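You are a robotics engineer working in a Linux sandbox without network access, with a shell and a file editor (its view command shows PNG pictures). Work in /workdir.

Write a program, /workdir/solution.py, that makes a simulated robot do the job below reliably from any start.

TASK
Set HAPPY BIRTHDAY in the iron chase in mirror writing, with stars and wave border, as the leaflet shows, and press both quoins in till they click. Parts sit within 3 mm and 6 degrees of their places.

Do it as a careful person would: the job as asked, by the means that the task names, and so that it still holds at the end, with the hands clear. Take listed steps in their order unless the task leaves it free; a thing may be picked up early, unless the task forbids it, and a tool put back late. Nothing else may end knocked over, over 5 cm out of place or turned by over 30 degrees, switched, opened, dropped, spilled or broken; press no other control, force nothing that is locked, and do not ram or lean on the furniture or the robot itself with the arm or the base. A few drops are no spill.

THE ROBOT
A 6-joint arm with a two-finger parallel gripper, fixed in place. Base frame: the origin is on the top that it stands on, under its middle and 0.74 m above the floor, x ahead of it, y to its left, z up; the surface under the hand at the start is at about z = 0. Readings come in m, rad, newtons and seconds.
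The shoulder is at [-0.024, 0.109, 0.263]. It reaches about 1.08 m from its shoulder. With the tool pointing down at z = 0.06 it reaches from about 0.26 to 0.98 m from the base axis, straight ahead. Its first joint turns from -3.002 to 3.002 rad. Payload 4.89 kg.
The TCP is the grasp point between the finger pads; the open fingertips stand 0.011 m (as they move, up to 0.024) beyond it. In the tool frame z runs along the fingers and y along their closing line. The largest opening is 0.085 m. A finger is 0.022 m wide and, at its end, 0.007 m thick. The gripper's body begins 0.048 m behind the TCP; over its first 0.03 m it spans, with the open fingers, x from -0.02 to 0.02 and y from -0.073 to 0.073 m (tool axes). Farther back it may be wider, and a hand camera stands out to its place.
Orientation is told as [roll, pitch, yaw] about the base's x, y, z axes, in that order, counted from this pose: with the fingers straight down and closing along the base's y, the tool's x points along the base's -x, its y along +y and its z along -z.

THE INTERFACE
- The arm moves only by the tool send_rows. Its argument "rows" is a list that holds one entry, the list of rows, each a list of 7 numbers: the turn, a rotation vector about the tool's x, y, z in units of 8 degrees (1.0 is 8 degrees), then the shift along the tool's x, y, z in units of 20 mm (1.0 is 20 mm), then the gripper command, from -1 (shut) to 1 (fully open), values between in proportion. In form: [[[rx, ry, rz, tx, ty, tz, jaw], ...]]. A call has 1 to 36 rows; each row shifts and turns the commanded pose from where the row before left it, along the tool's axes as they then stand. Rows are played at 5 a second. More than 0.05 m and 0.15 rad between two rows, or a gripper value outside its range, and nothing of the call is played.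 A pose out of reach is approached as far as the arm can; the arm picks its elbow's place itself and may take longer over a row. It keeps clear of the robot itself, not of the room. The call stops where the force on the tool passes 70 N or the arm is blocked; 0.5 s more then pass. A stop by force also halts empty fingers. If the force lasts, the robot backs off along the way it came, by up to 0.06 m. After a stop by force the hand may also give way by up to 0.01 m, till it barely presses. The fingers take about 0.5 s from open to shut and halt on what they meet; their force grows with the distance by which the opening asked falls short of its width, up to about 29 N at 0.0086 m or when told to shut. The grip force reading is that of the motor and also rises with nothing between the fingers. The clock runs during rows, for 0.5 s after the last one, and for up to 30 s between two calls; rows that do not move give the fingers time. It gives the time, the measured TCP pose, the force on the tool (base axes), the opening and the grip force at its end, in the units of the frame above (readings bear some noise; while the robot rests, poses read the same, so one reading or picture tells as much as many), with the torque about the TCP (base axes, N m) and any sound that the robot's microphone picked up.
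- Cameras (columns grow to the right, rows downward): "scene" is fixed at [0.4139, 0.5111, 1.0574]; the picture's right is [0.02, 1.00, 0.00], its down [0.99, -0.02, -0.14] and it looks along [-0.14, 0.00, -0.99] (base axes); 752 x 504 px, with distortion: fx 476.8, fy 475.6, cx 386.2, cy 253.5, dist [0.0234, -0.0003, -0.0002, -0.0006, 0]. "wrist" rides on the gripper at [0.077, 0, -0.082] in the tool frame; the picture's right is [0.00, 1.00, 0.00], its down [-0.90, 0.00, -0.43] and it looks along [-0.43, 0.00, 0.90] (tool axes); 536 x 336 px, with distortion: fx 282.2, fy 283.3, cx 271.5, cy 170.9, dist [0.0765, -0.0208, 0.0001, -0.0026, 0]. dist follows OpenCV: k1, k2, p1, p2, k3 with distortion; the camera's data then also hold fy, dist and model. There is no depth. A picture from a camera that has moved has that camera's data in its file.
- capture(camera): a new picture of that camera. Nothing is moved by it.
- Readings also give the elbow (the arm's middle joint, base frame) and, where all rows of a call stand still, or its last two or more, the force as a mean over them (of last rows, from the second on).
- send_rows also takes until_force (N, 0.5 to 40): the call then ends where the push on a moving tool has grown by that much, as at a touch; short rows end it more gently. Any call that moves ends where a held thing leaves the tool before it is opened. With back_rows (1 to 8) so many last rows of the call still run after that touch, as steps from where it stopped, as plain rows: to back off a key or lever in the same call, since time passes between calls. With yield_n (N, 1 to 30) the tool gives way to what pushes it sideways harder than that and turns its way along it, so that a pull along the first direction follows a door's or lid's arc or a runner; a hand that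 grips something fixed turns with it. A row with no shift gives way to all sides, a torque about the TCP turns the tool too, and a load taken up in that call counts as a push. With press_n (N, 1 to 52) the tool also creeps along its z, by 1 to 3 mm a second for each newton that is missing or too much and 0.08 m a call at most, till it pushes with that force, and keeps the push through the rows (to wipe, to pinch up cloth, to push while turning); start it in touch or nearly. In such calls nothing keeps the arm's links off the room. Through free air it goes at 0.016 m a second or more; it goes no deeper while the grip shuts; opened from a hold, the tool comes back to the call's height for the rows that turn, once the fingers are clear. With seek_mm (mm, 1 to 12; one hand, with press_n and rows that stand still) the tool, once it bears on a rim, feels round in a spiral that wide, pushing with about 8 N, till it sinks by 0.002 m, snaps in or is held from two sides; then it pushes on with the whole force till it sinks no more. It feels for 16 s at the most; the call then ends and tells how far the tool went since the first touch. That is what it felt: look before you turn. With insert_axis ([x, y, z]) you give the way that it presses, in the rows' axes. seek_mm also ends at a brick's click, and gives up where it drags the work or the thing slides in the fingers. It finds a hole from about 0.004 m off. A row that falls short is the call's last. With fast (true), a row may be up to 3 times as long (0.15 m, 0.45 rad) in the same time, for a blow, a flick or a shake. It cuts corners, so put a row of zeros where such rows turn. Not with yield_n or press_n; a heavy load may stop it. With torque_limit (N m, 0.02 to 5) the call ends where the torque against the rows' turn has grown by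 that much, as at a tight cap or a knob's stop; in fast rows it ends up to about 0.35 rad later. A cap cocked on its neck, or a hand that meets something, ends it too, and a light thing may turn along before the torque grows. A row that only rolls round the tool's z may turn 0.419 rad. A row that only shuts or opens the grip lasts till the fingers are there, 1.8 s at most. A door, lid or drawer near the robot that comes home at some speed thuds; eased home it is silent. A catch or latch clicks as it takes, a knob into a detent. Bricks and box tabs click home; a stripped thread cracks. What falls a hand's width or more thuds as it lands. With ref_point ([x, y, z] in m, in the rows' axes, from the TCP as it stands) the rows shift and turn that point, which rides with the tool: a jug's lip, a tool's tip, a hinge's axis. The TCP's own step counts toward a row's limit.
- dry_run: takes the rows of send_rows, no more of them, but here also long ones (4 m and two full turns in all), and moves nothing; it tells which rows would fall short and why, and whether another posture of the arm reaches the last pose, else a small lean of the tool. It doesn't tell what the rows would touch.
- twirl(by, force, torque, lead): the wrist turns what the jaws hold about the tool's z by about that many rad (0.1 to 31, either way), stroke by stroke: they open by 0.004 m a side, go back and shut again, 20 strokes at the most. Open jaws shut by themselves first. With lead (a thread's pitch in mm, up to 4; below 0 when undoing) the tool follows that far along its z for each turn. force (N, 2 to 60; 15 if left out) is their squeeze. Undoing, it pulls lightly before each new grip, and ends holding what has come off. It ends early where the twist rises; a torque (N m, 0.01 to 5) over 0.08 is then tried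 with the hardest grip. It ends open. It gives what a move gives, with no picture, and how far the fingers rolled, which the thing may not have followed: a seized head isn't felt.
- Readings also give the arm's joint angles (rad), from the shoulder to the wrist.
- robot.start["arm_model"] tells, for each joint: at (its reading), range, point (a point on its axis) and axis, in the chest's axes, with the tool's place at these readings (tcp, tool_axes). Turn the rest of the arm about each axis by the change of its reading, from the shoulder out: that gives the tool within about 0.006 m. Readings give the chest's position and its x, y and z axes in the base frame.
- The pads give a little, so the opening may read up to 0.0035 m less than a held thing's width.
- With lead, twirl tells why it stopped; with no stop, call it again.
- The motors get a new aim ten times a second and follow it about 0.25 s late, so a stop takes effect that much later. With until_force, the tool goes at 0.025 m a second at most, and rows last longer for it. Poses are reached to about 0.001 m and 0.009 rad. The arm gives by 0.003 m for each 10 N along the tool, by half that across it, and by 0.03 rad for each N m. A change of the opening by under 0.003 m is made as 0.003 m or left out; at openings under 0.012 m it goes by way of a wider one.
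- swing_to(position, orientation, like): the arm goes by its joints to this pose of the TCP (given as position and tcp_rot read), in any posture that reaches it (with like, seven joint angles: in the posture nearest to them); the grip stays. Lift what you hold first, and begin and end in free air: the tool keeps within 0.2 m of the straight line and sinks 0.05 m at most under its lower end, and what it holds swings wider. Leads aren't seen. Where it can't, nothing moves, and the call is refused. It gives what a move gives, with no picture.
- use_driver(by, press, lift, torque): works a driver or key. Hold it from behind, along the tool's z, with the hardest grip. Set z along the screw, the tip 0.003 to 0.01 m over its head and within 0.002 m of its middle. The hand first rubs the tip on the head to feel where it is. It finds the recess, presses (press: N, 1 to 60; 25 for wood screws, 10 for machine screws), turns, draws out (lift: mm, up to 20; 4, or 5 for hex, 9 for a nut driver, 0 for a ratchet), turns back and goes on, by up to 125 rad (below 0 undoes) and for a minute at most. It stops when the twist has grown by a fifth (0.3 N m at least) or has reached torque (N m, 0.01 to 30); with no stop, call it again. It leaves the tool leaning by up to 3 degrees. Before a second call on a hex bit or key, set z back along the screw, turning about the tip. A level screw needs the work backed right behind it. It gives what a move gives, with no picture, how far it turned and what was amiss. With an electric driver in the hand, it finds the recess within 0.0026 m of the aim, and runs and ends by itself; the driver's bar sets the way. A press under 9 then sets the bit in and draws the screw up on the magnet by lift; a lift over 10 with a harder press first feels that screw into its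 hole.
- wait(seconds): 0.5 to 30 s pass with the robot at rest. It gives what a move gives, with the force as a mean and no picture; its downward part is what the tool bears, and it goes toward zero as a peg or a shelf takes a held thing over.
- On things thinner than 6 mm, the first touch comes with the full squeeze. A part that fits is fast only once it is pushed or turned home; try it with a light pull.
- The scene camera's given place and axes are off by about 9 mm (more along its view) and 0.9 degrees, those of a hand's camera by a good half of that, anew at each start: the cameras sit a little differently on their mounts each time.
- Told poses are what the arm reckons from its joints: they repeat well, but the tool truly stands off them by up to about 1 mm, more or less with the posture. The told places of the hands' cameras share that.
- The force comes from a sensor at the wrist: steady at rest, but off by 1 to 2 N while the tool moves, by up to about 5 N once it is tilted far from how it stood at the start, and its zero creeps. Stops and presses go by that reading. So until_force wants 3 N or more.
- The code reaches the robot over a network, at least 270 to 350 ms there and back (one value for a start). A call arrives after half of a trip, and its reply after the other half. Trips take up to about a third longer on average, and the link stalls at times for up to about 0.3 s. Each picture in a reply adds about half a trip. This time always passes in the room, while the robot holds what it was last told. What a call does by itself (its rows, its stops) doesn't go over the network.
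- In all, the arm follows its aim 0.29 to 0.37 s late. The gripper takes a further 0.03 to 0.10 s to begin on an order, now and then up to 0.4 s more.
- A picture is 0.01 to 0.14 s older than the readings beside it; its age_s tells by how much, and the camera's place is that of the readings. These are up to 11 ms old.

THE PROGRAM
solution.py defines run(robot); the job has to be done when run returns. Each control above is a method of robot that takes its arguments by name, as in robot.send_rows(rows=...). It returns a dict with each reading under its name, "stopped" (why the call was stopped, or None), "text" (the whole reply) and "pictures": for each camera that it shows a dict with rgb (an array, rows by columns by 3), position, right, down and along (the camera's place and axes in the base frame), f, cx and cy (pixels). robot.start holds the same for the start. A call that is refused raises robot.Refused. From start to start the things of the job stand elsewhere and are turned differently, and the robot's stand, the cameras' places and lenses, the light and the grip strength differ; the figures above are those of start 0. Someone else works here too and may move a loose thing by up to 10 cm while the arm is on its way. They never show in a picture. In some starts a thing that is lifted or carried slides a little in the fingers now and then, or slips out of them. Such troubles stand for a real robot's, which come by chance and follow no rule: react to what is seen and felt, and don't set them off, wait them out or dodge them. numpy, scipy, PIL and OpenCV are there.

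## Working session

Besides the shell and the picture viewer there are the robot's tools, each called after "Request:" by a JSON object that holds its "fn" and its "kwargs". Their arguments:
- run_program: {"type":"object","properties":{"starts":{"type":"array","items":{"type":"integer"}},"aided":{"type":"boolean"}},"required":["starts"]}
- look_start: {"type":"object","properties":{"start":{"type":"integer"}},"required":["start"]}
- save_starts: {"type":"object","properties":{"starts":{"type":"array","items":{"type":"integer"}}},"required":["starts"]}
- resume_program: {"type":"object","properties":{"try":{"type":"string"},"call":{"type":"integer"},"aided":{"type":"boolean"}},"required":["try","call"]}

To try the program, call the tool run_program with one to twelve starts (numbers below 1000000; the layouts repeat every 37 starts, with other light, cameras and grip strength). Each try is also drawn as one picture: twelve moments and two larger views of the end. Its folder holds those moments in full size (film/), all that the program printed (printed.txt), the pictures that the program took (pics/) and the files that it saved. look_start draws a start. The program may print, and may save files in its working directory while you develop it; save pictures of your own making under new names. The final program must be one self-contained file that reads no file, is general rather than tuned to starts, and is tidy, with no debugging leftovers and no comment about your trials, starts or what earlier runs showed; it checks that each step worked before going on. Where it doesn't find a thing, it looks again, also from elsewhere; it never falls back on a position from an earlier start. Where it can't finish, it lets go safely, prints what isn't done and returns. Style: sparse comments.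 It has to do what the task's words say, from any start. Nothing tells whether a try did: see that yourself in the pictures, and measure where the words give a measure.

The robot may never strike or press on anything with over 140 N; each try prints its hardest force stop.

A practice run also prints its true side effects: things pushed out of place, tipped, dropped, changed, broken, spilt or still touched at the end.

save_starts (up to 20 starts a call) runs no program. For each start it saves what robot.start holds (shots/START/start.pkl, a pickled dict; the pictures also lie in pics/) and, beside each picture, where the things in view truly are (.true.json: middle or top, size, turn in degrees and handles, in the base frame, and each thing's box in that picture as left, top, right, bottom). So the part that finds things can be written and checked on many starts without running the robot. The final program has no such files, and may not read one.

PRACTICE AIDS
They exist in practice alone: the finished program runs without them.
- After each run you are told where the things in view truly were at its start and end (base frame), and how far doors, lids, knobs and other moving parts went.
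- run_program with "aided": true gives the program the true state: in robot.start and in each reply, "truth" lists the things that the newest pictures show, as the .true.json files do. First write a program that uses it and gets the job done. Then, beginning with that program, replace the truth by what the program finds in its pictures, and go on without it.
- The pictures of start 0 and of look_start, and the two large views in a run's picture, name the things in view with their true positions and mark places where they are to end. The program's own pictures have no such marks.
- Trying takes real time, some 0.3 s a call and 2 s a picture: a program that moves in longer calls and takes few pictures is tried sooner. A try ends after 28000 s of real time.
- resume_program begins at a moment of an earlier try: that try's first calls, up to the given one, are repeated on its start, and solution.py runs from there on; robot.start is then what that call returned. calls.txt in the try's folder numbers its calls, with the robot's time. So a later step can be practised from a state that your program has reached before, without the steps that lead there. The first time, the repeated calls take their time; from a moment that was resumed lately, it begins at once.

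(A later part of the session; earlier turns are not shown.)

```bash
cd /workdir && cat src/c_view.py src/d_bench.py
```

```text
class Optics:
    """What is learnt about the wrist camera: its error on the mount and its colour cast."""

    def __init__(self):
        self.error = np.eye(4)
        self.bench, self.board, self.board_green, self.iron_green = 0.0, 0.6, 0.0, 0.0


class View:
    """A picture with its camera and its colour maps."""

    def __init__(self, picture, optics, hand=None):
        self.optics = optics
        axes = Rotation.from_matrix(np.c_[picture["right"], picture["down"], picture["along"]])
        self.told = pose(axes.as_matrix(), picture["position"])
        self.focal = np.array([picture["f"], picture.get("fy", picture["f"])])
        self.centre = np.array([picture["cx"], picture["cy"]])
        self.lens = np.array(picture.get("dist", np.zeros(5)), float)
        self.rgb = picture["rgb"]
        logs = np.log(self.smoothed() + 5)
        self.hue = logs[..., 0] - logs[..., 2]
        self.green = logs[..., 1] - (logs[..., 0] + logs[..., 2]) / 2
        self.light = logs[..., :2].mean(-1)
        self.free = np.zeros(self.hue.shape, np.uint8)
        self.free[3:-3, 3:-3] = 1
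        if hand is not None:
            self.hide(*hand)

    def smoothed(self):
        return cv2.GaussianBlur(self.rgb.astype(np.float32), (0, 0), 0.7)

    @property
    def camera(self):
        return self.told @ self.optics.error

    @cached_property
    def warmth(self):
        """Ink is below 0, the bench 0, the board 1, type wood about 2 and brass above 3."""
        return (self.hue - self.optics.bench) / (self.optics.board - self.optics.bench)

    @cached_property
    def ink(self):
        return -np.clip(self.warmth, -1.2, 1.8)

    @cached_property
    def lettering(self):
        """Marks ink in such a way that a letter's slits show, whether they are lit or in deep shadow."""
        red, _, blue = cv2.split(self.smoothed())
        return blue - red * np.exp(0.3 * self.optics.bench - 1.3 * self.optics.board)

    @cached_property
    def solid(self):
        """Marks wood and brass; linear in the colours, so that its steps lie on the edges whatever the shading."""
        red, green, blue = cv2.split(self.smoothed())
        excess = (red + green) / 2 - np.exp(1.1 * self.optics.board) * blue
        peak = cv2.GaussianBlur(cv2.dilate(cv2.GaussianBlur(excess, (0, 0), 1), np.ones((9, 9))), (0, 0), 2)
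        return np.clip(excess / np.maximum(peak, cv2.GaussianBlur(0.3 * red + 1, (0, 0), 3)), -0.8, 1)

    def hide(self, tool, opening, load=()):
        """Marks the pixels that the fingers and their load cover."""
        half, tip = opening / 2, fingertip(opening)
        shapes = [(load[:, None, :3] + corners([0.004] * 3)).reshape(-1, 3)] if len(load) else []
        for side in (1, -1):
            pad = lattice((-0.012, 0.012), (side * (half - 0.001), side * (half + 0.009)), (tip + 0.001, tip - 0.04))
            root = lattice((-0.021, 0.021), (side * (half - 0.002), side * (half + 0.04)), (tip - 0.036, tip - 0.05))
            shapes += [pad, root]
        for points in shapes:
            outline = cv2.convexHull(self.project(apply(tool, points), 3).astype(np.int32))
            cv2.fillConvexPoly(self.free, outline, 0)

    def project(self, P, limit=1.3):
        X = apply(inv(self.camera), P)
        xy = X[..., :2] / np.maximum(X[..., 2:], 1e-3)
        x, y = xy[..., 0], xy[..., 1]
        r = np.minimum(x * x + y * y, 1.7)
        k1, k2, p1, p2, k3 = self.lens
        gain = 1 + r * (k1 + r * (k2 + r * k3))
        x, y = np.clip(x, -limit, limit), np.clip(y, -limit, limit)
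        bent = np.stack([x * gain + 2 * p1 * x * y + p2 * (r + 2 * x * x),
                         y * gain + 2 * p2 * x * y + p1 * (r + 2 * y * y)], -1)
        return bent * self.focal + self.centre

    @staticmethod
    def pick(image, uv):
        flat = np.reshape(uv, (-1, 2))
        return map_coordinates(image, flat.T[::-1], np.float32, order=1).reshape(uv.shape[:-1])

    def sees(self, P, boxes=()):
        """Which points are in the picture, and behind neither the fingers nor one of the boxes."""
        seen = self.pick(self.free, self.project(P)) > 0.99
        for T, half in boxes:
            eye = apply(inv(T), self.camera[:3, 3])
            ray = apply(inv(T), P) - eye + 1e-12
            a, b = (-half - eye) / ray, (half - eye) / ray
            enter, leave = np.minimum(a, b).max(-1), np.maximum(a, b).min(-1)
            seen &= (enter > leave) | (enter > 1) | (leave < 0)
        return seen

    def match(self, image, P, tangent, outward, reach, signed=True):
        """Seeks a falling step across each edge point: offset (px), strength, and px per metre of motion."""
        camera = self.camera
        ray = P - camera[:3, 3]
        across = unit(np.cross(tangent, ray))
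        across *= np.sign((across * outward).sum(1))[:, None]
        uv = self.project(P)
        along = unit(self.project(P + 1e-4 * tangent) - uv)
        normal = along[:, ::-1] * (1, -1)
        gain = ((self.project(P + 1e-4 * across) - uv) * normal).sum(1, keepdims=True) / 1e-4
        normal *= np.sign(gain)
        steps = np.arange(-2 * np.ceil(reach) - 4, 2 * np.ceil(reach) + 5) / 2
        spots = uv[:, None] + steps[:, None] * normal[:, None]
        profile = sum(self.pick(image, spots + s * along[:, None]) for s in (-1, 0, 1)) / 3
        slope = -2 * gaussian_filter1d(profile, 1.2, order=1, mode="nearest")
        clear = minimum_filter1d(self.pick(self.free, spots), 9) > 0.99
        slope = (slope if signed else np.abs(slope)) * clear
        best = (slope * np.exp(-0.7 * (steps / reach) ** 2))[:, 3:-3].argmax(1) + 3
        a, b, c = (slope[np.arange(len(P)), best + k] for k in (-1, 0, 1))
        offset = steps[best] + np.clip((c - a) / np.maximum(2 * b - a - c, 1e-6) / 4, -0.5, 0.5)
        return offset, np.maximum(b, 0), across * np.abs(gain)


class Outline:
    """Points on the edges of a model, each with the two faces that meet there."""

    def __init__(self, edges, spacing, creases=np.inf):
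        rows, self.creases = [], creases
        for start, end, outward, face, other in edges:
            d = np.subtract(end, start)
            n = round(norm(d) / spacing)
            rows += [(start + d * (i + 0.5) / n, unit(d), outward, face, other) for i in range(n)]
        self.rows = np.array(rows, float)

    @classmethod
    def of_prism(cls, profile, length, spacing):
        """The silhouette edges of an anticlockwise (x, z) profile drawn out along y."""
        V = np.insert(np.array(profile, float), 1, 0, axis=1)
        normals = unit(np.cross(EY, np.roll(V, -1, 0) - V))
        edges, end = [], EY * length / 2
        for i, (a, b) in enumerate(zip(V, np.roll(V, -1, 0))):
            edges.append((a - end, a + end, normals[i] + normals[i - 1], normals[i], normals[i - 1]))
            edges += [(a + s * end, b + s * end, normals[i] + s * EY, normals[i], s * EY) for s in (1, -1)]
        return cls(edges, spacing)

    @classmethod
    def of_box(cls, half, spacing):
        return cls.of_prism(rectangle(-half[0], half[0], -half[2], half[2]), 2 * half[1], spacing)

    @classmethod
    def of_figures(cls, figures, height, spacing, sunk=False):
        """The outlines of figures, flat or sunk into a top, that have their inside on the left."""
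        edges = []
        for figure in figures:
            V = np.c_[figure, np.full(len(figure), height)]
            for a, b in zip(V, np.roll(V, -1, 0)):
                outward = unit(np.cross(b - a, EZ))
                edges.append((a, b, outward, EZ, -outward * sunk))
        return cls(edges, spacing, 0.35)

    def visible(self, T, view, boxes=()):
        P, directions = apply(T, self.rows[:, 0]), self.rows[:, 1:] @ T[:3, :3].T
        facing = (directions[:, 2:] * unit(view.camera[:3, 3] - P)[:, None]).sum(-1)
        flat = ~self.rows[:, 4].any(1)
        keep = np.where(flat, facing[:, 0] > 0.3, (facing.prod(1) < 0) | (facing.min(1) > self.creases))
        keep &= view.sees(P, boxes)
        return P[keep], directions[keep, 0], directions[keep, 1]


def rectangle(x0, x1, y0, y1):
    return np.array([(x0, y0), (x1, y0), (x1, y1), (x0, y1)], float)


def edge_terms(view, image, outline, T, reach, faint, boxes=(), signed=True):
    """Offsets, weights and their slopes for a twist of the body about its middle and of the camera."""
    P, tangent, outward = outline.visible(T, view, boxes)
    if not len(P):
        return np.zeros(0), np.zeros(0), np.zeros((0, 12))
    offset, strength, g = view.match(image, P, tangent, outward, reach, signed)
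    weight = np.minimum(strength / faint, 1) ** 2 / (1 + (offset / (0.5 + 0.35 * reach)) ** 2) ** 2
    R, eye = view.camera[:3, :3], view.camera[:3, 3]
    return offset, weight, np.c_[np.cross(P - T[:3, 3], g), g, -np.cross(P - eye, g) @ R, -g @ R]


def unbiased(offset, weight, J):
    """Blur makes a closed outline look a little fat or thin; this takes that part out of its terms."""
    share = weight / (weight.sum() + 2)
    return offset - share @ offset, weight, J - share @ J


def nudged(T, x):
    return pose(twist(x)[:3, :3] @ T[:3, :3], T[:3, 3] + x[3:])


def departure(T, start):
    """The nudge that takes start to T."""
    return np.r_[Rotation.from_matrix(T[:3, :3] @ start[:3, :3].T).as_rotvec(), T[:3, 3] - start[:3, 3]]


def normal_equations(terms, slack=0.4 * MM):
    """One picture's least squares; its camera, in the last three columns, may be off by about slack."""
    offset, weight, J = (np.concatenate(column) for column in zip(*terms))
    H, b = J.T @ (J * weight[:, None]), J.T @ (weight * offset)
    K = H[:, -3:] @ inv(H[-3:, -3:] + np.eye(3) / slack ** 2)
    return H - K @ H[-3:], b - K @ b[-3:]


def mosaic(views, name, P, boxes=()):
    """What each view's map of that name shows at the points; NaN where it does not see them."""
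    return np.array([np.where(v.sees(P, boxes), v.pick(getattr(v, name), v.project(P)), np.nan) for v in views])


def mean_seen(stack):
    return np.nansum(stack, 0) / np.maximum(np.isfinite(stack).sum(0), 1)


class Body:
    """A rigid thing's pose, with the pictures that show it and the number and share of edge points found in them."""

    LOOSE = (0.3, 0.3, 0.3, 0.01, 0.01, 0.01)
    FLAT = (1e-5, 1e-5, 0.3, 0.02, 0.02, 1e-6)

    def __init__(self, T, half, views=()):
        self.pose, self.half, self.views = T, half, list(views)
        self.flat, self.support, self.edges = False, 0.0, 0.0

    @property
    def place(self):
        return self.pose[:3, 3]

    @property
    def box(self):
        return self.pose, self.half

    def terms(self, view, reach, boxes):
        raise NotImplementedError

    def fit(self, reaches, spread=None, axes=np.eye(3), boxes=()):
        """Draws the model onto the edges; spread tells how far it may turn about and shift along the axes."""
        root = np.kron(np.eye(2), axes) / (spread or (self.FLAT if self.flat else self.LOOSE))
        start, stiffness = self.pose, root @ root.T
        for reach in reaches:
            H, b, weights = stiffness, -stiffness @ departure(self.pose, start), np.zeros(0)
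            for view in self.views:
                terms = self.terms(view, reach, boxes)
                dH, db = normal_equations(terms, 0.4 * MM if len(self.views) > 1 else 1e-6)
                H, b, weights = H + dH[:6, :6], b + db[:6], np.r_[weights, terms[-1][1]]
            self.pose = nudged(self.pose, np.linalg.solve(H, b))
            self.support, self.edges = weights.sum(), weights.sum() / max(len(weights), 25)
        return self


def calibrate(views, optics, bodies, reaches):
    """Fits the bodies and the camera's mount together."""
    spread = [s for body in bodies for s in (body.FLAT if body.flat else body.LOOSE)] + [0.01] * 3 + [0.005] * 3
    stiffness, n = 1 / np.square(spread), 6 * len(bodies)
    for reach in reaches:
        H, b = np.diag(stiffness), -stiffness * np.r_[np.zeros(n), untwist(optics.error)]
        for view in views:
            terms = []
            for k, body in enumerate(bodies):
                if view in body.views:
                    for offset, weight, J in body.terms(view, reach, [other.box for other in bodies[k + 1:k + 2]]):
                        terms.append((offset, weight, np.c_[np.kron(np.eye(len(bodies))[k], J[:, :6]), J[:, 6:]]))
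            dH, db = normal_equations(terms)
            H, b = H + dH / max(reach / 4, 1) ** 2, b + db / max(reach / 4, 1) ** 2
        x = np.linalg.solve(H, b)
        optics.error = optics.error @ twist(x[n:])
        for body, nudge in zip(bodies, x.reshape(-1, 6)):
            body.pose = nudged(body.pose, nudge)


CHANNELS = [rectangle(-78.5, 78.5, *span) * MM for span in ((27.4, 62.3), (-24.4, 10.6), (-59.3, -40.4))]
LABEL = rectangle(-25.2, 25.2, -78.4, -67) * MM
DEPTH = 10.5 * MM
FLOOR = CHASE_HALF[2] - DEPTH


class Board(Body):
    OUTLINE = Outline.of_box(BOARD_HALF, 0.008)

    def __init__(self, T, views=()):
        super().__init__(T, BOARD_HALF, views)
        self.flat = True

    def terms(self, view, reach, boxes):
        return [edge_terms(view, np.clip(view.warmth, -0.2, 1.2), self.OUTLINE, self.pose, reach, 0.15, boxes)]

    def refit(self):
        """Fits from several places along the board, since its ends are few of its edges."""
        fits = [Board(self.pose @ pose(p=EX * x), self.views).fit((20, 20, 12, 8, 5, 3)) for x in np.arange(-0.1, 0.11, 0.02)]
        self.pose = max(fits, key=lambda fit: fit.support).pose


class Leaflet(Body):
    """y runs up the sheet, which leans back beside the board."""

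    OUTLINE = Outline.of_figures([rectangle(-0.21, 0.21, -0.15, 0.15)], 0, 0.008)

    def __init__(self, board, x=0.0, views=()):
        foot = board @ pose(turn(EX, LEAFLET_SLOPE), (x, 0.173, 0.005 - BOARD_HALF[2]))
        super().__init__(foot @ pose(p=(0, 0.15, 0)), np.array([0.21, 0.15, 0]), views)
        self.flat = True

    def terms(self, view, reach, boxes):
        return [edge_terms(view, view.light, self.OUTLINE, self.pose, reach, 0.08, boxes)]

    @property
    def box(self):
        side, front = (0.003, 0.001) if self.edges > 0.3 else (0.05, 0.003)
        return box(-self.half - (side, 0, 0.1), self.half + (side, 0.005, front), self.pose)


class Chase(Body):
    """x runs along the channels and y away from the foot."""

    OUTLINE = Outline.of_box(CHASE_HALF, 0.004)
    LABEL = Outline.of_figures([LABEL], CHASE_HALF[2], 0.003)
    RIMS = Outline.of_figures(CHANNELS, CHASE_HALF[2], 0.004, sunk=True)

    def __init__(self, T, views):
        super().__init__(T, CHASE_HALF, views)

    def terms(self, view, reach, boxes):
        return [edge_terms(view, view.green, self.LABEL, self.pose, reach, 0.03, boxes),
                edge_terms(view, view.light, self.OUTLINE, self.pose, reach, 0.04, boxes, signed=False),
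                edge_terms(view, view.light, self.RIMS, self.pose, reach, 0.04, boxes, signed=False)]

    def ends_seen(self, boxes):
        """The share found of the edges across the channels, which alone fix the place along them."""
        found = np.zeros(0)
        for view in self.views:
            for _, weight, J in self.terms(view, 2, boxes):
                found = np.r_[found, weight[np.abs(unit(J[:, 3:6]) @ self.pose[:3, 1]) < 0.01]]
        return found.sum() / max(len(found), 10)

    @property
    def bars(self):
        """The floor and the bars round the channels as boxes."""
        x, y, z = CHASE_HALF
        end = CHANNELS[0][:, 0].max()
        edges = np.unique([-y, y, *np.concatenate(CHANNELS)[:, 1]]).reshape(-1, 2)
        spans = [(-x, x, *edge) for edge in edges] + [(-x, -end, -y, y), (end, x, -y, y)]
        return [box(-CHASE_HALF, (x, y, FLOOR), self.pose)] + [
            box((x0, y0, -z), (x1, y1, z), self.pose) for x0, x1, y0, y1 in spans]


def grid(x, y, step):
    xs, ys = np.arange(*x, step), np.arange(*y, step)
    return lattice(xs, ys, (0,)).reshape(len(xs), len(ys), 3)


def pattern_search(layers, step, size, angles):
    """For each angle the best score and cell; layers pair a map with a pattern as a function of x and y."""
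    square, found = grid(*[(-size, size + step / 2)] * 2, step), []
    for angle in angles:
        x, y, _ = np.moveaxis(square @ turn(EZ, angle), -1, 0)
        score = sum(cv2.filter2D(np.float32(image), -1, np.float32(pattern(x, y)), borderType=cv2.BORDER_CONSTANT)
                    for image, pattern in layers)
        found.append((score.max(), angle, np.unravel_index(score.argmax(), score.shape)))
    return sorted(found, reverse=True)


def find_board(picture):
    """The board's pose from the scene picture: x points away from the robot, y toward the leaflet."""
    view, step = View(picture, Optics()), 0.006
    P = grid((-0.8, 1.2), (-1.2, 1.2), step) + EZ * 2 * BOARD_HALF[2]
    wood = np.clip((mean_seen(mosaic([view], "hue", P)) - 0.25) / 0.1, 0, 1)

    def pattern(x, y):
        outside = np.maximum(np.abs(x) - BOARD_HALF[0], np.abs(y) - BOARD_HALF[1])
        return np.clip(-outside / step, -1, 1) * (np.abs(outside) < 0.04)

    _, angle, cell = pattern_search([(wood, pattern)], step, 0.48, np.arange(0, 180, 2) * DEG)[0]
    backward = turn(EZ, angle)[:, 0] @ P[cell] < 0
    return pose(turn(EZ, angle + np.pi * backward), P[cell] - EZ * BOARD_HALF[2])


def find_leaflet(views, board):
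    fits = [Leaflet(board, x, views).fit((10, 8, 5, 3, 2)) for x in np.arange(-0.06, 0.07, 0.012)]
    best = max(fits, key=lambda fit: fit.support)
    return best if best.edges > 0.3 else Leaflet(board)


def room_boxes(board, leaflet, margin=0.0):
    """The leaflet, the shelf and the walls."""
    bench = board @ pose(p=-EZ * BOARD_HALF[2])
    boxes = [leaflet.box, box((-2, 0.077, 0.536), (1, 0.5, 0.563), bench),
             box((-2, 0.39, 0), (1, 0.6, 1), bench), box((0.62, -1, 0), (0.8, 1, 1), bench)]
    return [(T, half + margin) for T, half in boxes]


def learn_colours(views, optics, board):
    on_board = apply(board, grid((-0.33, 0.33), (-0.11, 0.11), 0.01))
    on_bench = apply(board, grid((-0.2, 0.45), (-0.3, -0.19), 0.01))
    optics.board = np.nanpercentile(mosaic(views, "hue", on_board), 65)
    optics.board_green = np.nanmedian(mosaic(views, "green", on_board))
    optics.bench = np.nanmedian(mosaic(views, "hue", on_bench))


def find_chase(views, board, boxes=()):
    step = 0.002
    P = apply(board, grid((-0.4, 0.4), (-0.34, 0.16), step) + EZ * (BOARD_HALF[2] + 2 * CHASE_HALF[2]))
    yellow = mean_seen(mosaic(views, "green", P))
    yellow = np.clip((yellow - np.median(yellow)) / 0.15, 0, 1)
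    cold = np.clip(2 - 3 * mean_seen(mosaic(views, "warmth", P)), -1, 1)

    def inside(x, y, figure, margin=0.0):
        (x0, y0), (x1, y1) = figure.min(0) - margin, figure.max(0) + margin
        return 1.0 * ((x > x0) & (x < x1) & (y > y0) & (y < y1))

    def label(x, y):
        return 4 * (3 * inside(x, y, LABEL) - inside(x, y, LABEL, 0.008))

    def iron(x, y):
        return 0.1 * (inside(x, y, corners(CHASE_HALF[:2])) - inside(x, y, LABEL))

    found = pattern_search([(yellow, label), (cold, iron)], step, 0.134, np.arange(0, 360, 3) * DEG)
    fits = []
    for _, angle, cell in found[:5]:
        start = pose(board[:3, :3] @ turn(EZ, angle), P[cell] - EZ * CHASE_HALF[2])
        fits.append(Chase(start, views).fit((8, 8, 6, 4, 3, 2), [0.05] * 3 + [0.01, 0.01, 0.004], boxes=boxes))
    return max(fits, key=lambda fit: fit.edges)
```

```bash
cd /workdir && cat src/e_parts.py
```

```text
# Width of each block (mm), then the figures of its mirrored face (0.1 mm); holes run clockwise.
FACES = {
    "*": (21, "0,85 -22,23 -89,21 -39,-20 -55,-85 0,-50 55,-85 39,-20 89,21 22,23"),
    "A": (18, "46,146 -46,146 -73,-146 -20,-146 -16,-104 16,-104 20,-146 73,-146", "0,75 12,-53 -12,-53"),
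    "B": (17, "67,146 -15,146 -48,130 -62,90 -60,45 -44,17 -62,-10 -68,-60 -60,-115 -25,-146 67,-146",
          "-8,38 -8,98 14,98 14,38", "-9,-96 -9,-14 15,-14 15,-96"),
    "D": (17, "68,146 -20,146 -52,130 -68,90 -68,-90 -52,-130 -20,-146 68,-146", "-13,-96 -13,96 13,96 13,-96"),
    "E": (15, "56,146 -54,146 -54,88 -2,88 -2,31 -51,31 -51,-25 -2,-25 -2,-92 -56,-92 -56,-146 56,-146"),
    "H": (18, "68,146 13,146 13,44 -13,44 -13,146 -68,146 -68,-146 -13,-146 -13,-20 13,-20 13,-146 68,-146"),
    "I": (12, "25,146 -25,146 -25,-146 25,-146"),
    "N": (18, "69,146 9,146 -8,60 -15,146 -69,146 -69,-146 -12,-146 7,-60 12,-146 69,-146"),
    "P": (19, "68,146 -15,146 -50,128 -67,85 -67,25 -50,-15 -18,-32 15,-32 15,-146 68,-146",
          "-11,23 -11,93 13,93 13,23"),
    "R": (20, "68,146 -20,146 -54,127 -68,85 -66,35 -47,6 -64,-25 -64,-146 -8,-146 -8,-20 11,-20 11,-146 68,-146",
          "-10,42 -10,92 9,92 9,42"),
    "S": (19, "0,150 -45,133 -66,95 -66,64 -14,64 -8,92 10,92 10,62 -55,-5 -68,-50 -62,-110 -35,-143 5,-150 "
              "48,-132 66,-90 66,-36 11,-36 8,-92 -14,-92 -12,-48 52,20 66,70 60,115 35,143"),
    "T": (15, "60,146 -60,146 -60,90 -26,90 -26,-146 26,-146 26,90 60,90"),
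    "Y": (20, "69,146 19,146 0,62 -19,146 -69,146 -24,-45 -24,-146 24,-146 24,-45 69,146")}
SYMMETRIC = ("I", "N", "S", "quoin", "wave")
QUOIN_PROFILE = np.array([(-5.5, -11), (5.5, -11), (9, -3.5), (9, 11), (-9, 11), (-9, -3.5)]) * MM
RELIEF = 2 * MM


class Kind:
    """A sort of part, standing upright: x runs along its channel and y across it."""

    def __init__(self, name, size, figures=(), profile=None):
        self.name, self.half = name, np.array(size) * MM / 2
        x, y, z = self.half
        self.wooden = profile is None
        if self.wooden:
            profile = rectangle(-x, x, -z, z - RELIEF)
        self.flank = profile[profile[:, 0] > x - 1e-6, 1]
        self.blank = Kind(name, size) if figures else self
        self.outline = Outline.of_prism(profile, 2 * y, 0.002 if x < 0.05 else 0.003)
        self.glyph = Outline.of_figures(figures, z, 0.0015) if figures else None
        if figures:
            self.face = grid((0.0008 - x, x - 0.0005), (0.001 - y, y - 0.0007), 0.0008)
            self.face += EZ * z - self.face.mean((0, 1))
            fine = np.zeros(np.array(self.face.shape[:2]) * 8, np.float32)
            spots = [((f - self.face[0, 0, :2]) / 0.0001 + 3.5)[:, ::-1].round().astype(np.int32) for f in figures]
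            cv2.fillPoly(fine, spots, 1)
            self.stamp = cv2.resize(cv2.GaussianBlur(fine, (0, 0), 6), None, None, 1 / 8, 1 / 8, cv2.INTER_AREA)


def parse_figure(text):
    return np.array([point.split(",") for point in text.split()], float) * MM / 10


def wave_figure():
    x = np.linspace(-74, 74, 73)
    lower = np.c_[x, 3.5 * np.sin(x * np.pi * 6 / 74) - 2.1] * MM
    return np.vstack([lower, -lower])


TYPE = {name: Kind(name, (width, 34, 23), [*map(parse_figure, faces)]) for name, (width, *faces) in FACES.items()}
UNREAD = [Kind("?", (width, 34, 23)) for width in (12, 15, 17.5, 20)]
QUOIN = Kind("quoin", (18, 34, 22), profile=QUOIN_PROFILE)
WAVE = Kind("wave", (156, 17, 23), [wave_figure()])
CLUTTER = Kind("clutter", (30, 30, 26))


class Part(Body):
    def __init__(self, kind, T, views=()):
        super().__init__(T, kind.half, views)
        self.kind, self.sure, self.staged = kind, False, False

    def terms(self, view, reach, boxes):
        shape = unbiased(*edge_terms(view, view.solid, self.kind.outline, self.pose, reach, 0.15, boxes))
        if not self.kind.glyph:
            return [shape]
        face = unbiased(*edge_terms(view, view.ink, self.kind.glyph, self.pose, reach, 0.25, boxes))
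        return [(shape[0], 0.4 * shape[1], shape[2]), face]

    @property
    def certain(self):
        return self.sure and (self.flat or len(self.views) > 2)

    @property
    def up(self):
        """The part's own axis that points most nearly upward."""
        row = self.pose[2, :3]
        return np.sign(row) * (np.arange(3) == np.abs(row).argmax())

    @property
    def equal_poses(self):
        """The pose, and the one turned round if the part looks the same in it."""
        return [self.pose, self.pose @ HALF_TURN] if self.kind.name in SYMMETRIC else [self.pose]

    @property
    def facing(self):
        """How squarely the best picture looks at the top face."""
        return max(unit(view.camera[:3, 3] - self.place) @ self.pose[:3, 2] for view in self.views)

    def shown(self):
        """Whether the pictures bear the pose out."""
        if self.kind.glyph and self.facing > 0.55:
            return self.likeness() > 0.75
        return Part(self.kind.blank, self.pose, self.views).fit((2,), [1e-5] * 6).edges > 0.25

    def agreement(self):
        """The share of edges that lie where they should, forgiving each picture a slight shift."""
        singles = [Part(self.kind, self.pose, [view]) for view in self.views]
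        return np.mean([part.fit((2, 1.5, 1), [1e-4] * 3 + [5e-4] * 3).edges for part in singles])

    def likeness(self, name="ink", region=np.s_[:, :]):
        """How well the face in the pictures' map of that name matches this kind's."""
        P, scores = apply(self.pose, self.kind.face[region]), [(0, 1e-6)]
        for view in self.views:
            ray = view.camera[:3, 3] - self.place
            facing, seen = unit(ray) @ self.pose[:3, 2], view.sees(P)
            if facing > 0.45 and seen.sum() > 0.7 * min(seen.size, 1200):
                pair = view.pick(getattr(view, name), view.project(P))[seen], self.kind.stamp[region][seen]
                scores.append((np.prod([unit(a - a.mean()) for a in pair], 0).sum(), (facing / norm(ray)) ** 4))
        return np.average([s for s, _ in scores], weights=[w for _, w in scores])

    def fine_likeness(self):
        return self.likeness("lettering", np.s_[1:-1, 1:-1])

    def inked(self):
        """1 if the pictures show ink on the top face, -1 if they show it bare, else 0."""
        x, y, z = self.half
        P = apply(self.pose, lattice(np.linspace(-x, x, 24)[4:-4], np.linspace(-y, y, 14)[3:-3], (z - 0.001,)))
        shares = []
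        for view in self.views if self.kind.wooden else ():
            facing, seen = unit(view.camera[:3, 3] - self.place) @ self.pose[:3, 2], view.sees(P)
            if facing > 0.4 and seen.mean() > 0.6:
                shares.append(np.mean(view.pick(view.warmth, view.project(P))[seen] < 0.8))
        return np.clip(np.mean(shares) / 0.08 - 1, -1, 1) if shares else 0


def best_views(views, point, boxes, count=5):
    """Near views that show the point, from directions as different as can be."""
    around = point + corners((0.015, 0.015, 0.008))
    rays = {v: v.camera[:3, 3] - point for v in views if v.sees(around).sum() > 6 and v.sees(point[None] + EZ * 0.005, boxes)[0]}
    chosen = []
    while rays and len(chosen) < count:
        def worth(v):
            novelty = min([norm(unit(rays[v]) - unit(c.camera[:3, 3] - point)) for c in chosen] + [0.5])
            return (novelty + 0.15) * unit(rays[v])[2] ** (1 if chosen else 3) / norm(rays[v]) ** 2
        chosen.append(max(rays, key=worth))
        del rays[chosen[-1]]
    return chosen


def read_face(views, T, angles):
    """The block that best matches the pictures near the pose T, turned about its z by one of the angles."""
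    guesses = {}
    square = grid((-0.028, 0.0281), (-0.028, 0.0281), 0.0008) + EZ * 0.0115
    for view in sorted(views, key=lambda v: -unit(v.camera[:3, 3] - T[:3, 3]) @ T[:3, 2])[:2]:
        for angle in angles:
            R = T[:3, :3] @ turn(EZ, angle)
            P = square @ R.T + T[:3, 3]
            image = view.pick(view.ink, view.project(P))
            for kind in TYPE.values():
                scores = cv2.matchTemplate(image, kind.stamp, cv2.TM_CCOEFF_NORMED)
                cell = np.unravel_index(scores.argmax(), scores.shape)
                if scores[cell] > guesses.get((kind, view), (-1,))[0]:
                    guesses[kind, view] = scores[cell], kind, pose(R, P[cell] - R @ kind.face[0, 0])
    guesses = sorted(guesses.values(), key=lambda guess: -guess[0])[:4]
    return proofread(max((Part(kind, T, views).fit((6, 5, 4, 3, 2, 2)) for _, kind, T in guesses), key=Part.likeness))


def proofread(part):
    """Tries every letter, either way round, in the part's place."""
    rivals = [Part(kind, part.pose @ pose(turn(EZ, a)), part.views) for kind in TYPE.values() for a in (0, np.pi)]
    rivals = [rival.fit((3, 2, 2)) for rival in sorted(rivals, key=Part.fine_likeness)[-5:]]
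    *others, best = sorted(rivals, key=Part.fine_likeness)
    others = [other.fine_likeness() for other in others if other.kind is not best.kind or other.kind.name not in SYMMETRIC]
    plain = best.likeness() > 0.75 and best.fine_likeness() > max(max(others) + 0.03, 0.8)
    best.sure = plain and (best.facing > 0.8 or len(best.views) > 2)
    return best
```

```bash
cd /workdir && cat -n src/f_world.py
```

```text
     1	def resting(kind, R, point, level):
     2	    return pose(R, (*point[:2], level + np.abs(R[2]) @ kind.half))
     3	
     4	
     5	def heading_of(T):
     6	    return np.arctan2(T[1, 0], T[0, 0])
     7	
     8	
     9	class Bench:
    10	    """Where everything stands, as the wrist camera finds it."""
    11	
    12	    STEP = 0.002
    13	
    14	    def __init__(self, arm):
    15	        self.arm, self.optics = arm, Optics()
    16	        self.mount = inv(arm.tool) @ View(arm.robot.start["pictures"]["wrist"], self.optics).told
    17	        self.board = self.chase = None
    18	        self.surveyed = False
    19	        self.views, self.loose, self.placed, self.locked = [], [], {}, set()
    20	
    21	    @property
    22	    def parts(self):
    23	        return self.loose + list(self.placed.values())
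    24	
    25	    def boxes(self, but=None):
    26	        return [part.box for part in self.parts if part is not but]
    27	
    28	    def vacant(self, point):
    29	        return all(box_distance(body, point) > 0.003 for body in self.boxes())
    30	
    31	    def level(self, P):
    32	        """The height of what lies under the points."""
    33	        height = np.zeros(np.shape(P)[:-1])
    34	        for body in (self.board, self.chase):
    35	            over = (np.abs(apply(inv(body.pose), P)[..., :2]) < body.half[:2]).all(-1)
    36	            height = np.where(over, body.place[2] + body.half[2], height)
    37	        return height
    38	
    39	    def floors(self, point):
    40	        """The heights on which a part at the point may rest."""
    41	        level = float(self.level(point))
    42	        return [level, level - DEPTH] if level > 0.012 else [level]
    43	
    44	    def settle(self, part):
    45	        """Lays the part flat on the bench or the board, where the pictures show it nearly so."""
    46	        heights = np.sort(apply(part.pose, corners(part.half))[:, 2])[:4]
    47	        level = self.level(part.place + corners((0.004, 0.004, 0))).max()
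    48	        even = np.ptp(self.level(apply(part.pose, corners(part.half + 0.003)))) == 0
    49	        part.flat = np.ptp(heights) < (0.012 if even else 0.006) and abs(heights.mean() - level) < 0.008 and level < 0.012
    50	        if part.flat:
    51	            R = part.pose[:3, :3]
    52	            part.pose = resting(part.kind, align(R @ part.up, EZ) @ R, part.place, level)
    53	            part.fit((5, 3, 2, 2))
    54	        return part
    55	
    56	    def traces(self, views, voids):
    57	        """The bench's cells, and how much each looks like a part that is not known yet."""
    58	        P = apply(self.board.pose, grid((-0.52, 0.52), (-0.37, 0.196), self.STEP))
    59	        level = self.level(P)
    60	        P[..., 2] = level + np.where(level > 0.02, 0.004, 0.011)
    61	        label = box((*LABEL.min(0), 0.009), (*LABEL.max(0), 0.01), self.chase.pose)
    62	        unknown = []
    63	        for view in views:
    64	            mask = np.ones(view.hue.shape, np.float32)
    65	            for T, half in [label, *voids, *self.boxes()]:
    66	                cv2.fillConvexPoly(mask, cv2.convexHull(view.project(apply(T, corners(half + 0.002))).astype(np.int32)), 0)
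    67	            unknown.append(view.pick(mask, view.project(P)))
    68	        warmth, green, iron = mosaic(views, "warmth", P, self.arm.STAND), mosaic(views, "green", P, self.arm.STAND), level > 0.02
    69	        bare = (box_distance(self.board.box, P) > 0.008) & (level == 0) | (cv2.erode(np.uint8(iron), np.ones((11, 11))) > 0)
    70	        wood = mean_seen(np.clip((warmth - np.where(bare, 0.55, 1.3)) / 0.5, 0, 1) * unknown)
    71	        blue = np.where(iron, (self.optics.iron_green - 0.08 - green) / 0.08, (np.where(level > 0, 0.55, -0.2) - warmth) / 0.4)
    72	        ink = mean_seen(np.clip(blue, 0, 1) * unknown) * (cv2.dilate(wood, np.ones((7, 7))) > 0.3)
    73	        return P, np.minimum(wood + ink, 1) * (box_distance(self.arm.room[0], P) > -0.006)
    74	
    75	    def spots(self, views, voids, bars=True):
    76	        """Unexplained blobs as (middle, heading of the long side, whether it is a long bar)."""
    77	        if not views:
    78	            return []
    79	        P, trace = self.traces(views, voids)
    80	
    81	        def bar(x, y):
    82	            inside = (np.abs(x) < 0.074) & (np.abs(y) < 0.006)
    83	            fringe = (np.abs(x) < 0.095) & (np.abs(y) < 0.025) & ((np.abs(x) > 0.085) | (np.abs(y) > 0.018))
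    84	            return inside / inside.sum() - 0.3 * fringe / fringe.sum()
    85	
    86	        if bars and not any(part.kind is WAVE for part in self.parts):
    87	            closed = cv2.morphologyEx(np.float32(trace), cv2.MORPH_CLOSE, np.ones((4, 4)))
    88	            peak = np.maximum(cv2.dilate(cv2.GaussianBlur(closed, (0, 0), 2), np.ones((9, 9))), 0.35)
    89	            score, angle, cell = pattern_search([(np.minimum(closed / peak, 1), bar)], self.STEP, 0.1, np.arange(0, 180, 3) * DEG)[0]
    90	            if score > 0.7:
    91	                return [(P[cell], heading_of(self.board.pose) + angle, True)]
    92	        smooth, found = cv2.GaussianBlur(trace, (0, 0), 3), []
    93	        peaks = np.argwhere((smooth > 0.3) & (smooth == cv2.dilate(smooth, np.ones((11, 11)))))
    94	        for cell in sorted(map(tuple, peaks), key=lambda cell: -smooth[cell]):
    95	            middle = P[cell]
    96	            for _ in range(3):
    97	                near = norm((P - middle)[..., :2], axis=-1) < 0.022
    98	                middle = np.average(P[near], 0, trace[near] ** 2)
    99	            long = np.linalg.eigh(np.cov(P[near][:, :2].T, aweights=trace[near] ** 2))[1][:, 1]
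   100	            found.append((middle, np.arctan2(long[1], long[0]), False))
   101	        return found
   102	
   103	    def read_shape(self, kinds, turns, views, point, heading):
   104	        """The kind and turn that fit the silhouettes best, or None."""
   105	        parts = [Part(kind, resting(kind, turn(EZ, heading) @ R, point, level), views).fit((8, 7, 6, 4, 3))
   106	                 for kind in kinds for R in turns for level in self.floors(point)]
   107	        ranking = []
   108	        for part in sorted(parts, key=lambda part: -part.edges - 0.1 * part.inked())[:8]:
   109	            P = apply(self.settle(part.fit((3, 2, 2))).pose, corners(part.half))
   110	            adrift = abs((P[:, 2] - self.level(P)).min()) if not part.flat and self.level(P).max() < 0.012 else 0
   111	            ranking.append((part.agreement() + 0.15 * part.inked() - 25 * max(adrift - 0.002, 0), part))
   112	        score, best = max(ranking, key=lambda entry: entry[0])
   113	        rival = max([s for s, part in ranking if part.pose[:3, 2] @ best.pose[:3, 2] < 0.8] + [0])
   114	        best.sure = len(views) > 2 and score > max(rival + 0.08, 0.35)
   115	        best.note = sorted([float(round(s, 2)) for s, _ in ranking])[::-1]
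   116	        return best if score > 0.2 else None
   117	
   118	    def read_wave(self, views, point, heading):
   119	        """The border, by its face if the pictures show that, else by its silhouettes; or None."""
   120	        bar = self.read_shape([WAVE.blank], [turn(EX, a) for a in np.arange(0, 360, 30) * DEG], views, point, heading)
   121	        starts = [resting(WAVE, turn(EZ, heading), point, level) for level in self.floors(point)] + ([bar.pose] if bar else [])
   122	        faces = [Part(WAVE, T @ pose(p=EX * x), views).fit((8, 6, 4, 3, 2, 2)) for T in starts for x in np.arange(-24, 25, 6) * MM]
   123	        faces = [face for face in faces if face.likeness() > 0.75]
   124	        if faces:
   125	            bar = self.settle(max(faces, key=Part.agreement))
   126	            bar.sure = True
   127	            return bar
   128	        if not bar or bar.agreement() < 0.25:
   129	            return None
   130	        bar.kind = WAVE
   131	        return bar.fit((4, 3, 2, 2))
   132	
   133	    def identify(self, views, point, heading, long):
   134	        """What the pictures show at the spot, or None."""
   135	        quarter = np.pi / 2
   136	        if not views:
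   137	            return None
   138	        if long:
   139	            return self.read_wave(views, point, heading)
   140	        turns = [turn(EY, k * quarter) for k in range(4)]
   141	        turns += [turn(EZ, k * quarter) @ turn(EX, quarter) for k in range(4)]
   142	        patch = mosaic(views, "green", point + lattice((-0.004, 0, 0.004), (-0.004, 0, 0.004), (0.004,)))
   143	        if (patch > self.optics.board_green + 0.22).sum() > np.isfinite(patch).sum() / 2:
   144	            return self.read_shape([QUOIN], turns, views, point, heading - quarter)
   145	        uprights = [resting(TYPE["I"], np.eye(3), point, level) for level in self.floors(point)]
   146	        part = max((read_face(views, T, np.arange(0, 360, 6) * DEG) for T in uprights), key=Part.likeness)
   147	        if part.likeness() > 0.75:
   148	            return self.settle(part)
   149	        shape = self.read_shape(UNREAD, turns, views, point, heading - quarter)
   150	        if shape and shape.inked() > 0:
   151	            part = read_face(views, shape.pose, np.array([-6, 0, 6, 174, 180, 186]) * DEG)
   152	            if part.sure:
   153	                return self.settle(part)
   154	        return shape
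   155	
   156	    def snap(self, hidden=()):
   157	        picture = self.arm.robot.capture(camera="wrist")["pictures"]["wrist"]
   158	        return View(picture, self.optics, (self.arm.tool, self.arm.opening, hidden))
   159	
   160	    def look(self, point, direction=-EZ, distance=0.15, q6=None):
   161	        """Pictures the point from about that direction and distance; gives a list of one view, or of none."""
   162	        arm, cameras, cost = self.arm, [], []
   163	        side = unit(np.cross(direction, (0.3, 1, 0.1)))
   164	        rolls = np.array([turn(EZ, a) @ DOWN for a in np.arange(0, 360, 15) * DEG])
   165	        for off, round_about in [(0, 0), *lattice((12, 24, 36, 48), range(0, 360, 45))]:
   166	            ray = turn(direction, round_about * DEG) @ turn(side, off * DEG) @ direction
   167	            for far in (1, 1.2, 1.5):
   168	                cameras += [pose(R, point - ray * distance * far) for R in align(-EZ, ray) @ rolls]
   169	                cost += [off / 8 + 8 * (far - 1)] * len(rolls)
   170	        tools = np.array(cameras) @ inv(self.mount)
   171	        cost += 0.5 * arm.effort(tools) + 2 * tools[:, 2, 2]
   172	        if q6 is not None:
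   173	            cost += 3 * np.abs(arm.model.solve(tools)[0][:, 5] - q6)
   174	        cost[arm.clearance(tools, 0.085, self.boxes(), TRAVEL_FLOOR, arm.load) < 0.01] = np.inf
   175	        for k in np.argsort(cost)[:21:10]:
   176	            if np.isfinite(cost[k]):
   177	                try:
   178	                    arm.travel(tools[k], self.boxes(), 0 if len(arm.load) else 0.085)
   179	                except Trouble as trouble:
   180	                    print("Trying another viewpoint:", trouble)
   181	                    continue
   182	                self.views.append(self.snap(arm.load))
   183	                return self.views[-1:]
   184	        return []
   185	
   186	    def looks(self, point, leans, distance):
   187	        """Views of the point that lean across the channels by these slopes."""
   188	        return [view for lean in leans for view in self.look(point, unit(lean * self.chase.pose[:3, 1] - EZ), distance)]
   189	
   190	    def sweep(self, lanes):
   191	        for y in lanes:
   192	            stations = apply(self.board.pose, lattice(np.linspace(-0.36, 0.36, 5), (y,), (0,)))
   193	            gaps = norm(stations - self.arm.tool[:3, 3], axis=1)
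   194	            for point in stations[::1 if gaps[0] < gaps[-1] else -1]:
   195	                self.look(point, distance=0.25)
   196	
   197	    def survey(self):
   198	        """Pictures the whole bench, learns the camera, and finds the board, the chase and the parts."""
   199	        arm, self.views = self.arm, []
   200	        if not self.surveyed:
   201	            self.board = Board(find_board(arm.robot.capture(camera="scene")["pictures"]["scene"]))
   202	            arm.room = room_boxes(self.board.pose, Leaflet(self.board.pose), 0.035)
   203	        self.sweep((-0.25, -0.07))
   204	        self.board.views = self.views
   205	        if not self.surveyed:
   206	            learn_colours(self.views, self.optics, self.board.pose)
   207	            calibrate(self.views, self.optics, [self.board], (40, 40, 40, 30, 30, 20, 20, 12))
   208	            self.board.refit()
   209	            calibrate(self.views, self.optics, [self.board], (12, 8, 8, 5))
   210	            if self.board.fit((4, 3)).edges < 0.3:
   211	                raise Trouble("the board is not found")
   212	            arm.room = room_boxes(self.board.pose, Leaflet(self.board.pose))
   213	        self.sweep((0.1,))
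   214	        for point in apply(self.board.pose, lattice(np.arange(-0.42, 0.45, 0.06), np.arange(-0.32, 0.17, 0.06), (0.01,))):
   215	            around = point + corners((0.025, 0.025, 0))
   216	            free = min(box_distance(body, point) for body in arm.STAND) > 0.03
   217	            if free and not np.any([view.sees(around) for view in self.views], 0).all():
   218	                self.look(point, distance=0.25)
   219	        if self.surveyed:
   220	            self.board.refit()
   221	            self.take_stock(self.views)
   222	            return
   223	        self.chase = find_chase(self.views, self.board.pose)
   224	        for q6, distance in ((-2.4, 0.2), (-0.8, 0.27), (0.8, 0.2), (2.4, 0.27)):
   225	            self.look(self.chase.place, distance=distance, q6=q6)
   226	        self.chase = find_chase(self.views, self.board.pose)
   227	        calibrate(self.views, self.optics, [self.board, self.chase], (6, 5, 4, 3, 3, 2, 2))
   228	        if self.chase.fit((2,)).edges < 0.25:
   229	            raise Trouble("the chase is not found")
   230	        self.surveyed = True
   231	        self.optics.iron_green = np.nanmedian(mosaic(self.views, "green", apply(self.chase.pose, grid((-0.09, 0.09), (-0.06, 0.07), 0.005))))
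   232	        arm.room = room_boxes(self.board.pose, find_leaflet(self.views, self.board.pose))
   233	        self.find_parts()
   234	        letters = [part for part in self.loose if part.flat and part.kind.glyph]
   235	        calibrate(self.views, self.optics, [self.board, self.chase, *letters], (3, 3, 2, 2))
   236	        for part in self.loose:
   237	            part.fit((3, 2, 2))
   238	
   239	    def search(self, point):
   240	        """Looks afresh at the surroundings of the point and at the chase."""
   241	        self.views = []
   242	        for place in [point] * int(norm((point - self.chase.place)[:2]) > 0.02) + [self.chase.place]:
   243	            for side in (-1, 1):
   244	                self.look(place * (1, 1, 0), unit(0.3 * side * self.chase.pose[:3, 1] - EZ), 0.26, 1.5 * side)
   245	        self.take_stock(self.views)
   246	
   247	    def take_stock(self, views):
   248	        """Drops what the views do not bear out, and adds what is new in them."""
   249	        if not self.follow_chase(views, guesses=[find_chase(views, self.board.pose).pose]):
   250	            raise Trouble("the chase is not found")
   251	        for slot in [slot for slot in self.placed if slot.channel not in self.locked]:
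   252	            if self.seated(slot, views) is False and not self.checked_closely(slot):
   253	                self.loose.append(self.placed.pop(slot))
   254	        for part in list(self.loose):
   255	            near = best_views(views, part.place, self.boxes(part))
   256	            if near and not (part.sure and self.confirm(part, near)):
   257	                self.loose.remove(part)
   258	        self.find_parts()
   259	
   260	    def follow_chase(self, views, boxes=(), guesses=()):
   261	        """Refits the chase and tells whether it is seen; a single view can only trim its known place."""
   262	        known, fits = self.chase.pose, []
   263	        nudges = [pose(p=(x, y, 0)) for x, y in lattice((-0.008, 0, 0.008), (-0.008, 0, 0.008)) if x or y]
   264	        nudges += [pose(turn(EZ, a * DEG)) for a in (-3, 3)]
   265	        for T in [known, *guesses, *[known @ nudge for nudge in nudges]]:
   266	            hiding = [*boxes, *[part.box for part in self.loose]]
   267	            hiding += [(T @ inv(known) @ part.pose, part.half) for part in self.placed.values()]
   268	            spread = (1e-5, 1e-5, 0.002, 3e-4, 3e-4, 1e-6) if T is known else (1e-5, 1e-5, 0.03, 0.004, 0.004, 1e-6)
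   269	            chase = Chase(T, views).fit((4, 3, 2, 2) if T is known else (8, 6, 4, 3, 2, 2), spread, T[:3, :3], hiding)
   270	            ends = chase.ends_seen(hiding)
   271	            merit = chase.edges + ends / 2
   272	            if chase.edges > 0.22 and ends > 0.1 and (T is known or merit > 0.65):
   273	                fits.append((merit + 0.22 * (T is known), chase.pose))
   274	            if T is known:
   275	                self.last_chase = np.array([chase.edges, ends, 0]) / 10
   276	        if not fits:
   277	            return False
   278	        T = max(fits, key=lambda fit: fit[0])[1]
   279	        self.last_chase[2] = max(fits, key=lambda fit: fit[0])[0] / 10
   280	        if len(views) < 2 and displacement(CHASE_HALF, T, known) > 0.0035:
   281	            return False
   282	        for part in self.placed.values():
   283	            part.pose = T @ inv(known) @ part.pose
   284	        self.chase.pose = T
   285	        return True
   286	
   287	    def confirm(self, part, views):
   288	        """Refits a loose part, and tells whether it still lies about where it did."""
   289	        if not views:
   290	            return False
   291	        spread = None if part.flat else (0.03, 0.03, 0.1, 0.004, 0.004, 0.001)
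   292	        seen = Part(part.kind, part.pose, views)
   293	        seen.flat = part.flat
   294	        seen.fit((8, 6, 4, 3, 2, 2), spread, boxes=self.boxes(part))
   295	        self.last_seen = seen
   296	        if seen.shown():
   297	            part.pose = seen.pose
   298	        return seen.shown()
   299	
   300	    def seated(self, slot, views):
   301	        """Whether the slot's part sits in its place; None if the views do not show the place."""
   302	        part, target = self.placed[slot], self.chase.pose @ slot.seat
   303	        views = best_views(views, target[:3, 3] + EZ * 0.008, ())
   304	        if not views:
   305	            return None
   306	        seen = Part(part.kind, target, views)
   307	        spread = (0.2 if part.kind.glyph else 0.01, 0.01, 0.05, 0.003, 0.002, 0.002)
   308	        seen.fit((6, 4, 3, 2, 2), spread, target[:3, :3], self.boxes(part) + self.chase.bars)
   309	        miss = untwist(inv(target) @ seen.pose)
   310	        self.last_seen, self.last_miss = seen, miss
   311	        if not seen.shown() or not slot.holds(inv(self.chase.pose) @ seen.pose):
   312	            return False
   313	        part.pose = seen.pose
   314	        return True
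   315	
   316	    def checked_closely(self, slot):
   317	        """False if new pictures from close by show that the slot's part does not sit in its place."""
   318	        views = self.looks((self.chase.pose @ slot.seat)[:3, 3], (0.45, 0, -0.45), 0.17)
   319	        self.follow_chase(views)
   320	        verdict = self.seated(slot, views)
   321	        log("closely", slot.kind.name, verdict, self.last_seen, self.last_miss)
   322	        return verdict is not False
   323	
   324	    def misread(self, part, view):
   325	        """Corrects a loose block, and says so, if the view plainly shows another letter or the same one turned round."""
   326	        if part.kind not in TYPE.values():
   327	            return False
   328	        read = proofread(Part(part.kind, part.pose, [view]))
   329	        turned = read.pose[:3, 1] @ part.pose[:3, 1] < 0 and part.kind.name not in SYMMETRIC
   330	        wrong = read.sure and (read.kind is not part.kind or turned)
   331	        if wrong:
   332	            log("MISREAD", part, read)
   333	            self.loose[self.loose.index(part)] = self.settle(read)
   334	        return wrong
   335	
   336	    def reread(self, parts):
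   337	        """Studies the parts anew from close by."""
   338	        for part in parts:
   339	            self.loose.remove(part)
   340	            self.loose += filter(None, [self.study(part.place, heading_of(part.pose) + np.pi / 2, False)])
   341	
   342	    def find_parts(self):
   343	        voids, bars = [], True
   344	        for _ in range(6):
   345	            spots = self.spots(self.views, voids, bars)
   346	            if not spots:
   347	                break
   348	            while spots:
   349	                spot = spots.pop(np.argmin([norm(point - self.arm.tool[:3, 3]) for point, *_ in spots]))
   350	                if self.vacant(spot[0]):
   351	                    part = self.identify(best_views(self.views, spot[0], self.boxes()), *spot)
   352	                    part = part if part and part.certain else self.study(*spot)
   353	                    if part and self.vacant(part.place):
   354	                        self.loose.append(part)
   355	                    elif spot[2]:
   356	                        bars = False
   357	                    else:
   358	                        voids.append(box(spot[0] - 0.02, spot[0] + 0.02))
   359	
   360	    def study(self, point, heading, long):
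   361	        """Looks closely from one side after another till it is plain what lies at the spot; None if nothing does."""
   362	        distance = 0.2 if long else 0.15
   363	        views = self.look(point, distance=distance)
   364	        near = [spot for spot in self.spots(views, (), long) if norm((spot[0] - point)[:2]) < 0.03 + 0.05 * long]
   365	        spots = [spot for spot in near if spot[2] == long and norm((spot[0] - point)[:2]) < 0.03]
   366	        point, heading, _ = min(spots, key=lambda spot: norm(spot[0] - point), default=(point, heading, long))
   367	        part = self.identify(views, point, heading, long)
   368	        if not near and not (part and part.kind.glyph and part.likeness() > 0.75 and self.vacant(part.place)):
   369	            return None
   370	        sides = (0, 180, 90, 270) if part and part.kind is QUOIN else (90, 270, 0, 180)
   371	        for side in sides:
   372	            if part and part.certain:
   373	                break
   374	            views += self.look(point, unit(turn(EZ, heading + side * DEG) @ EX * 1.1 - EZ), distance)
   375	            part = self.identify(views, point, heading, long)
   376	        return part if part or long else Part(CLUTTER, resting(CLUTTER, np.eye(3), point, float(self.level(point))))
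   377	
   378	
```

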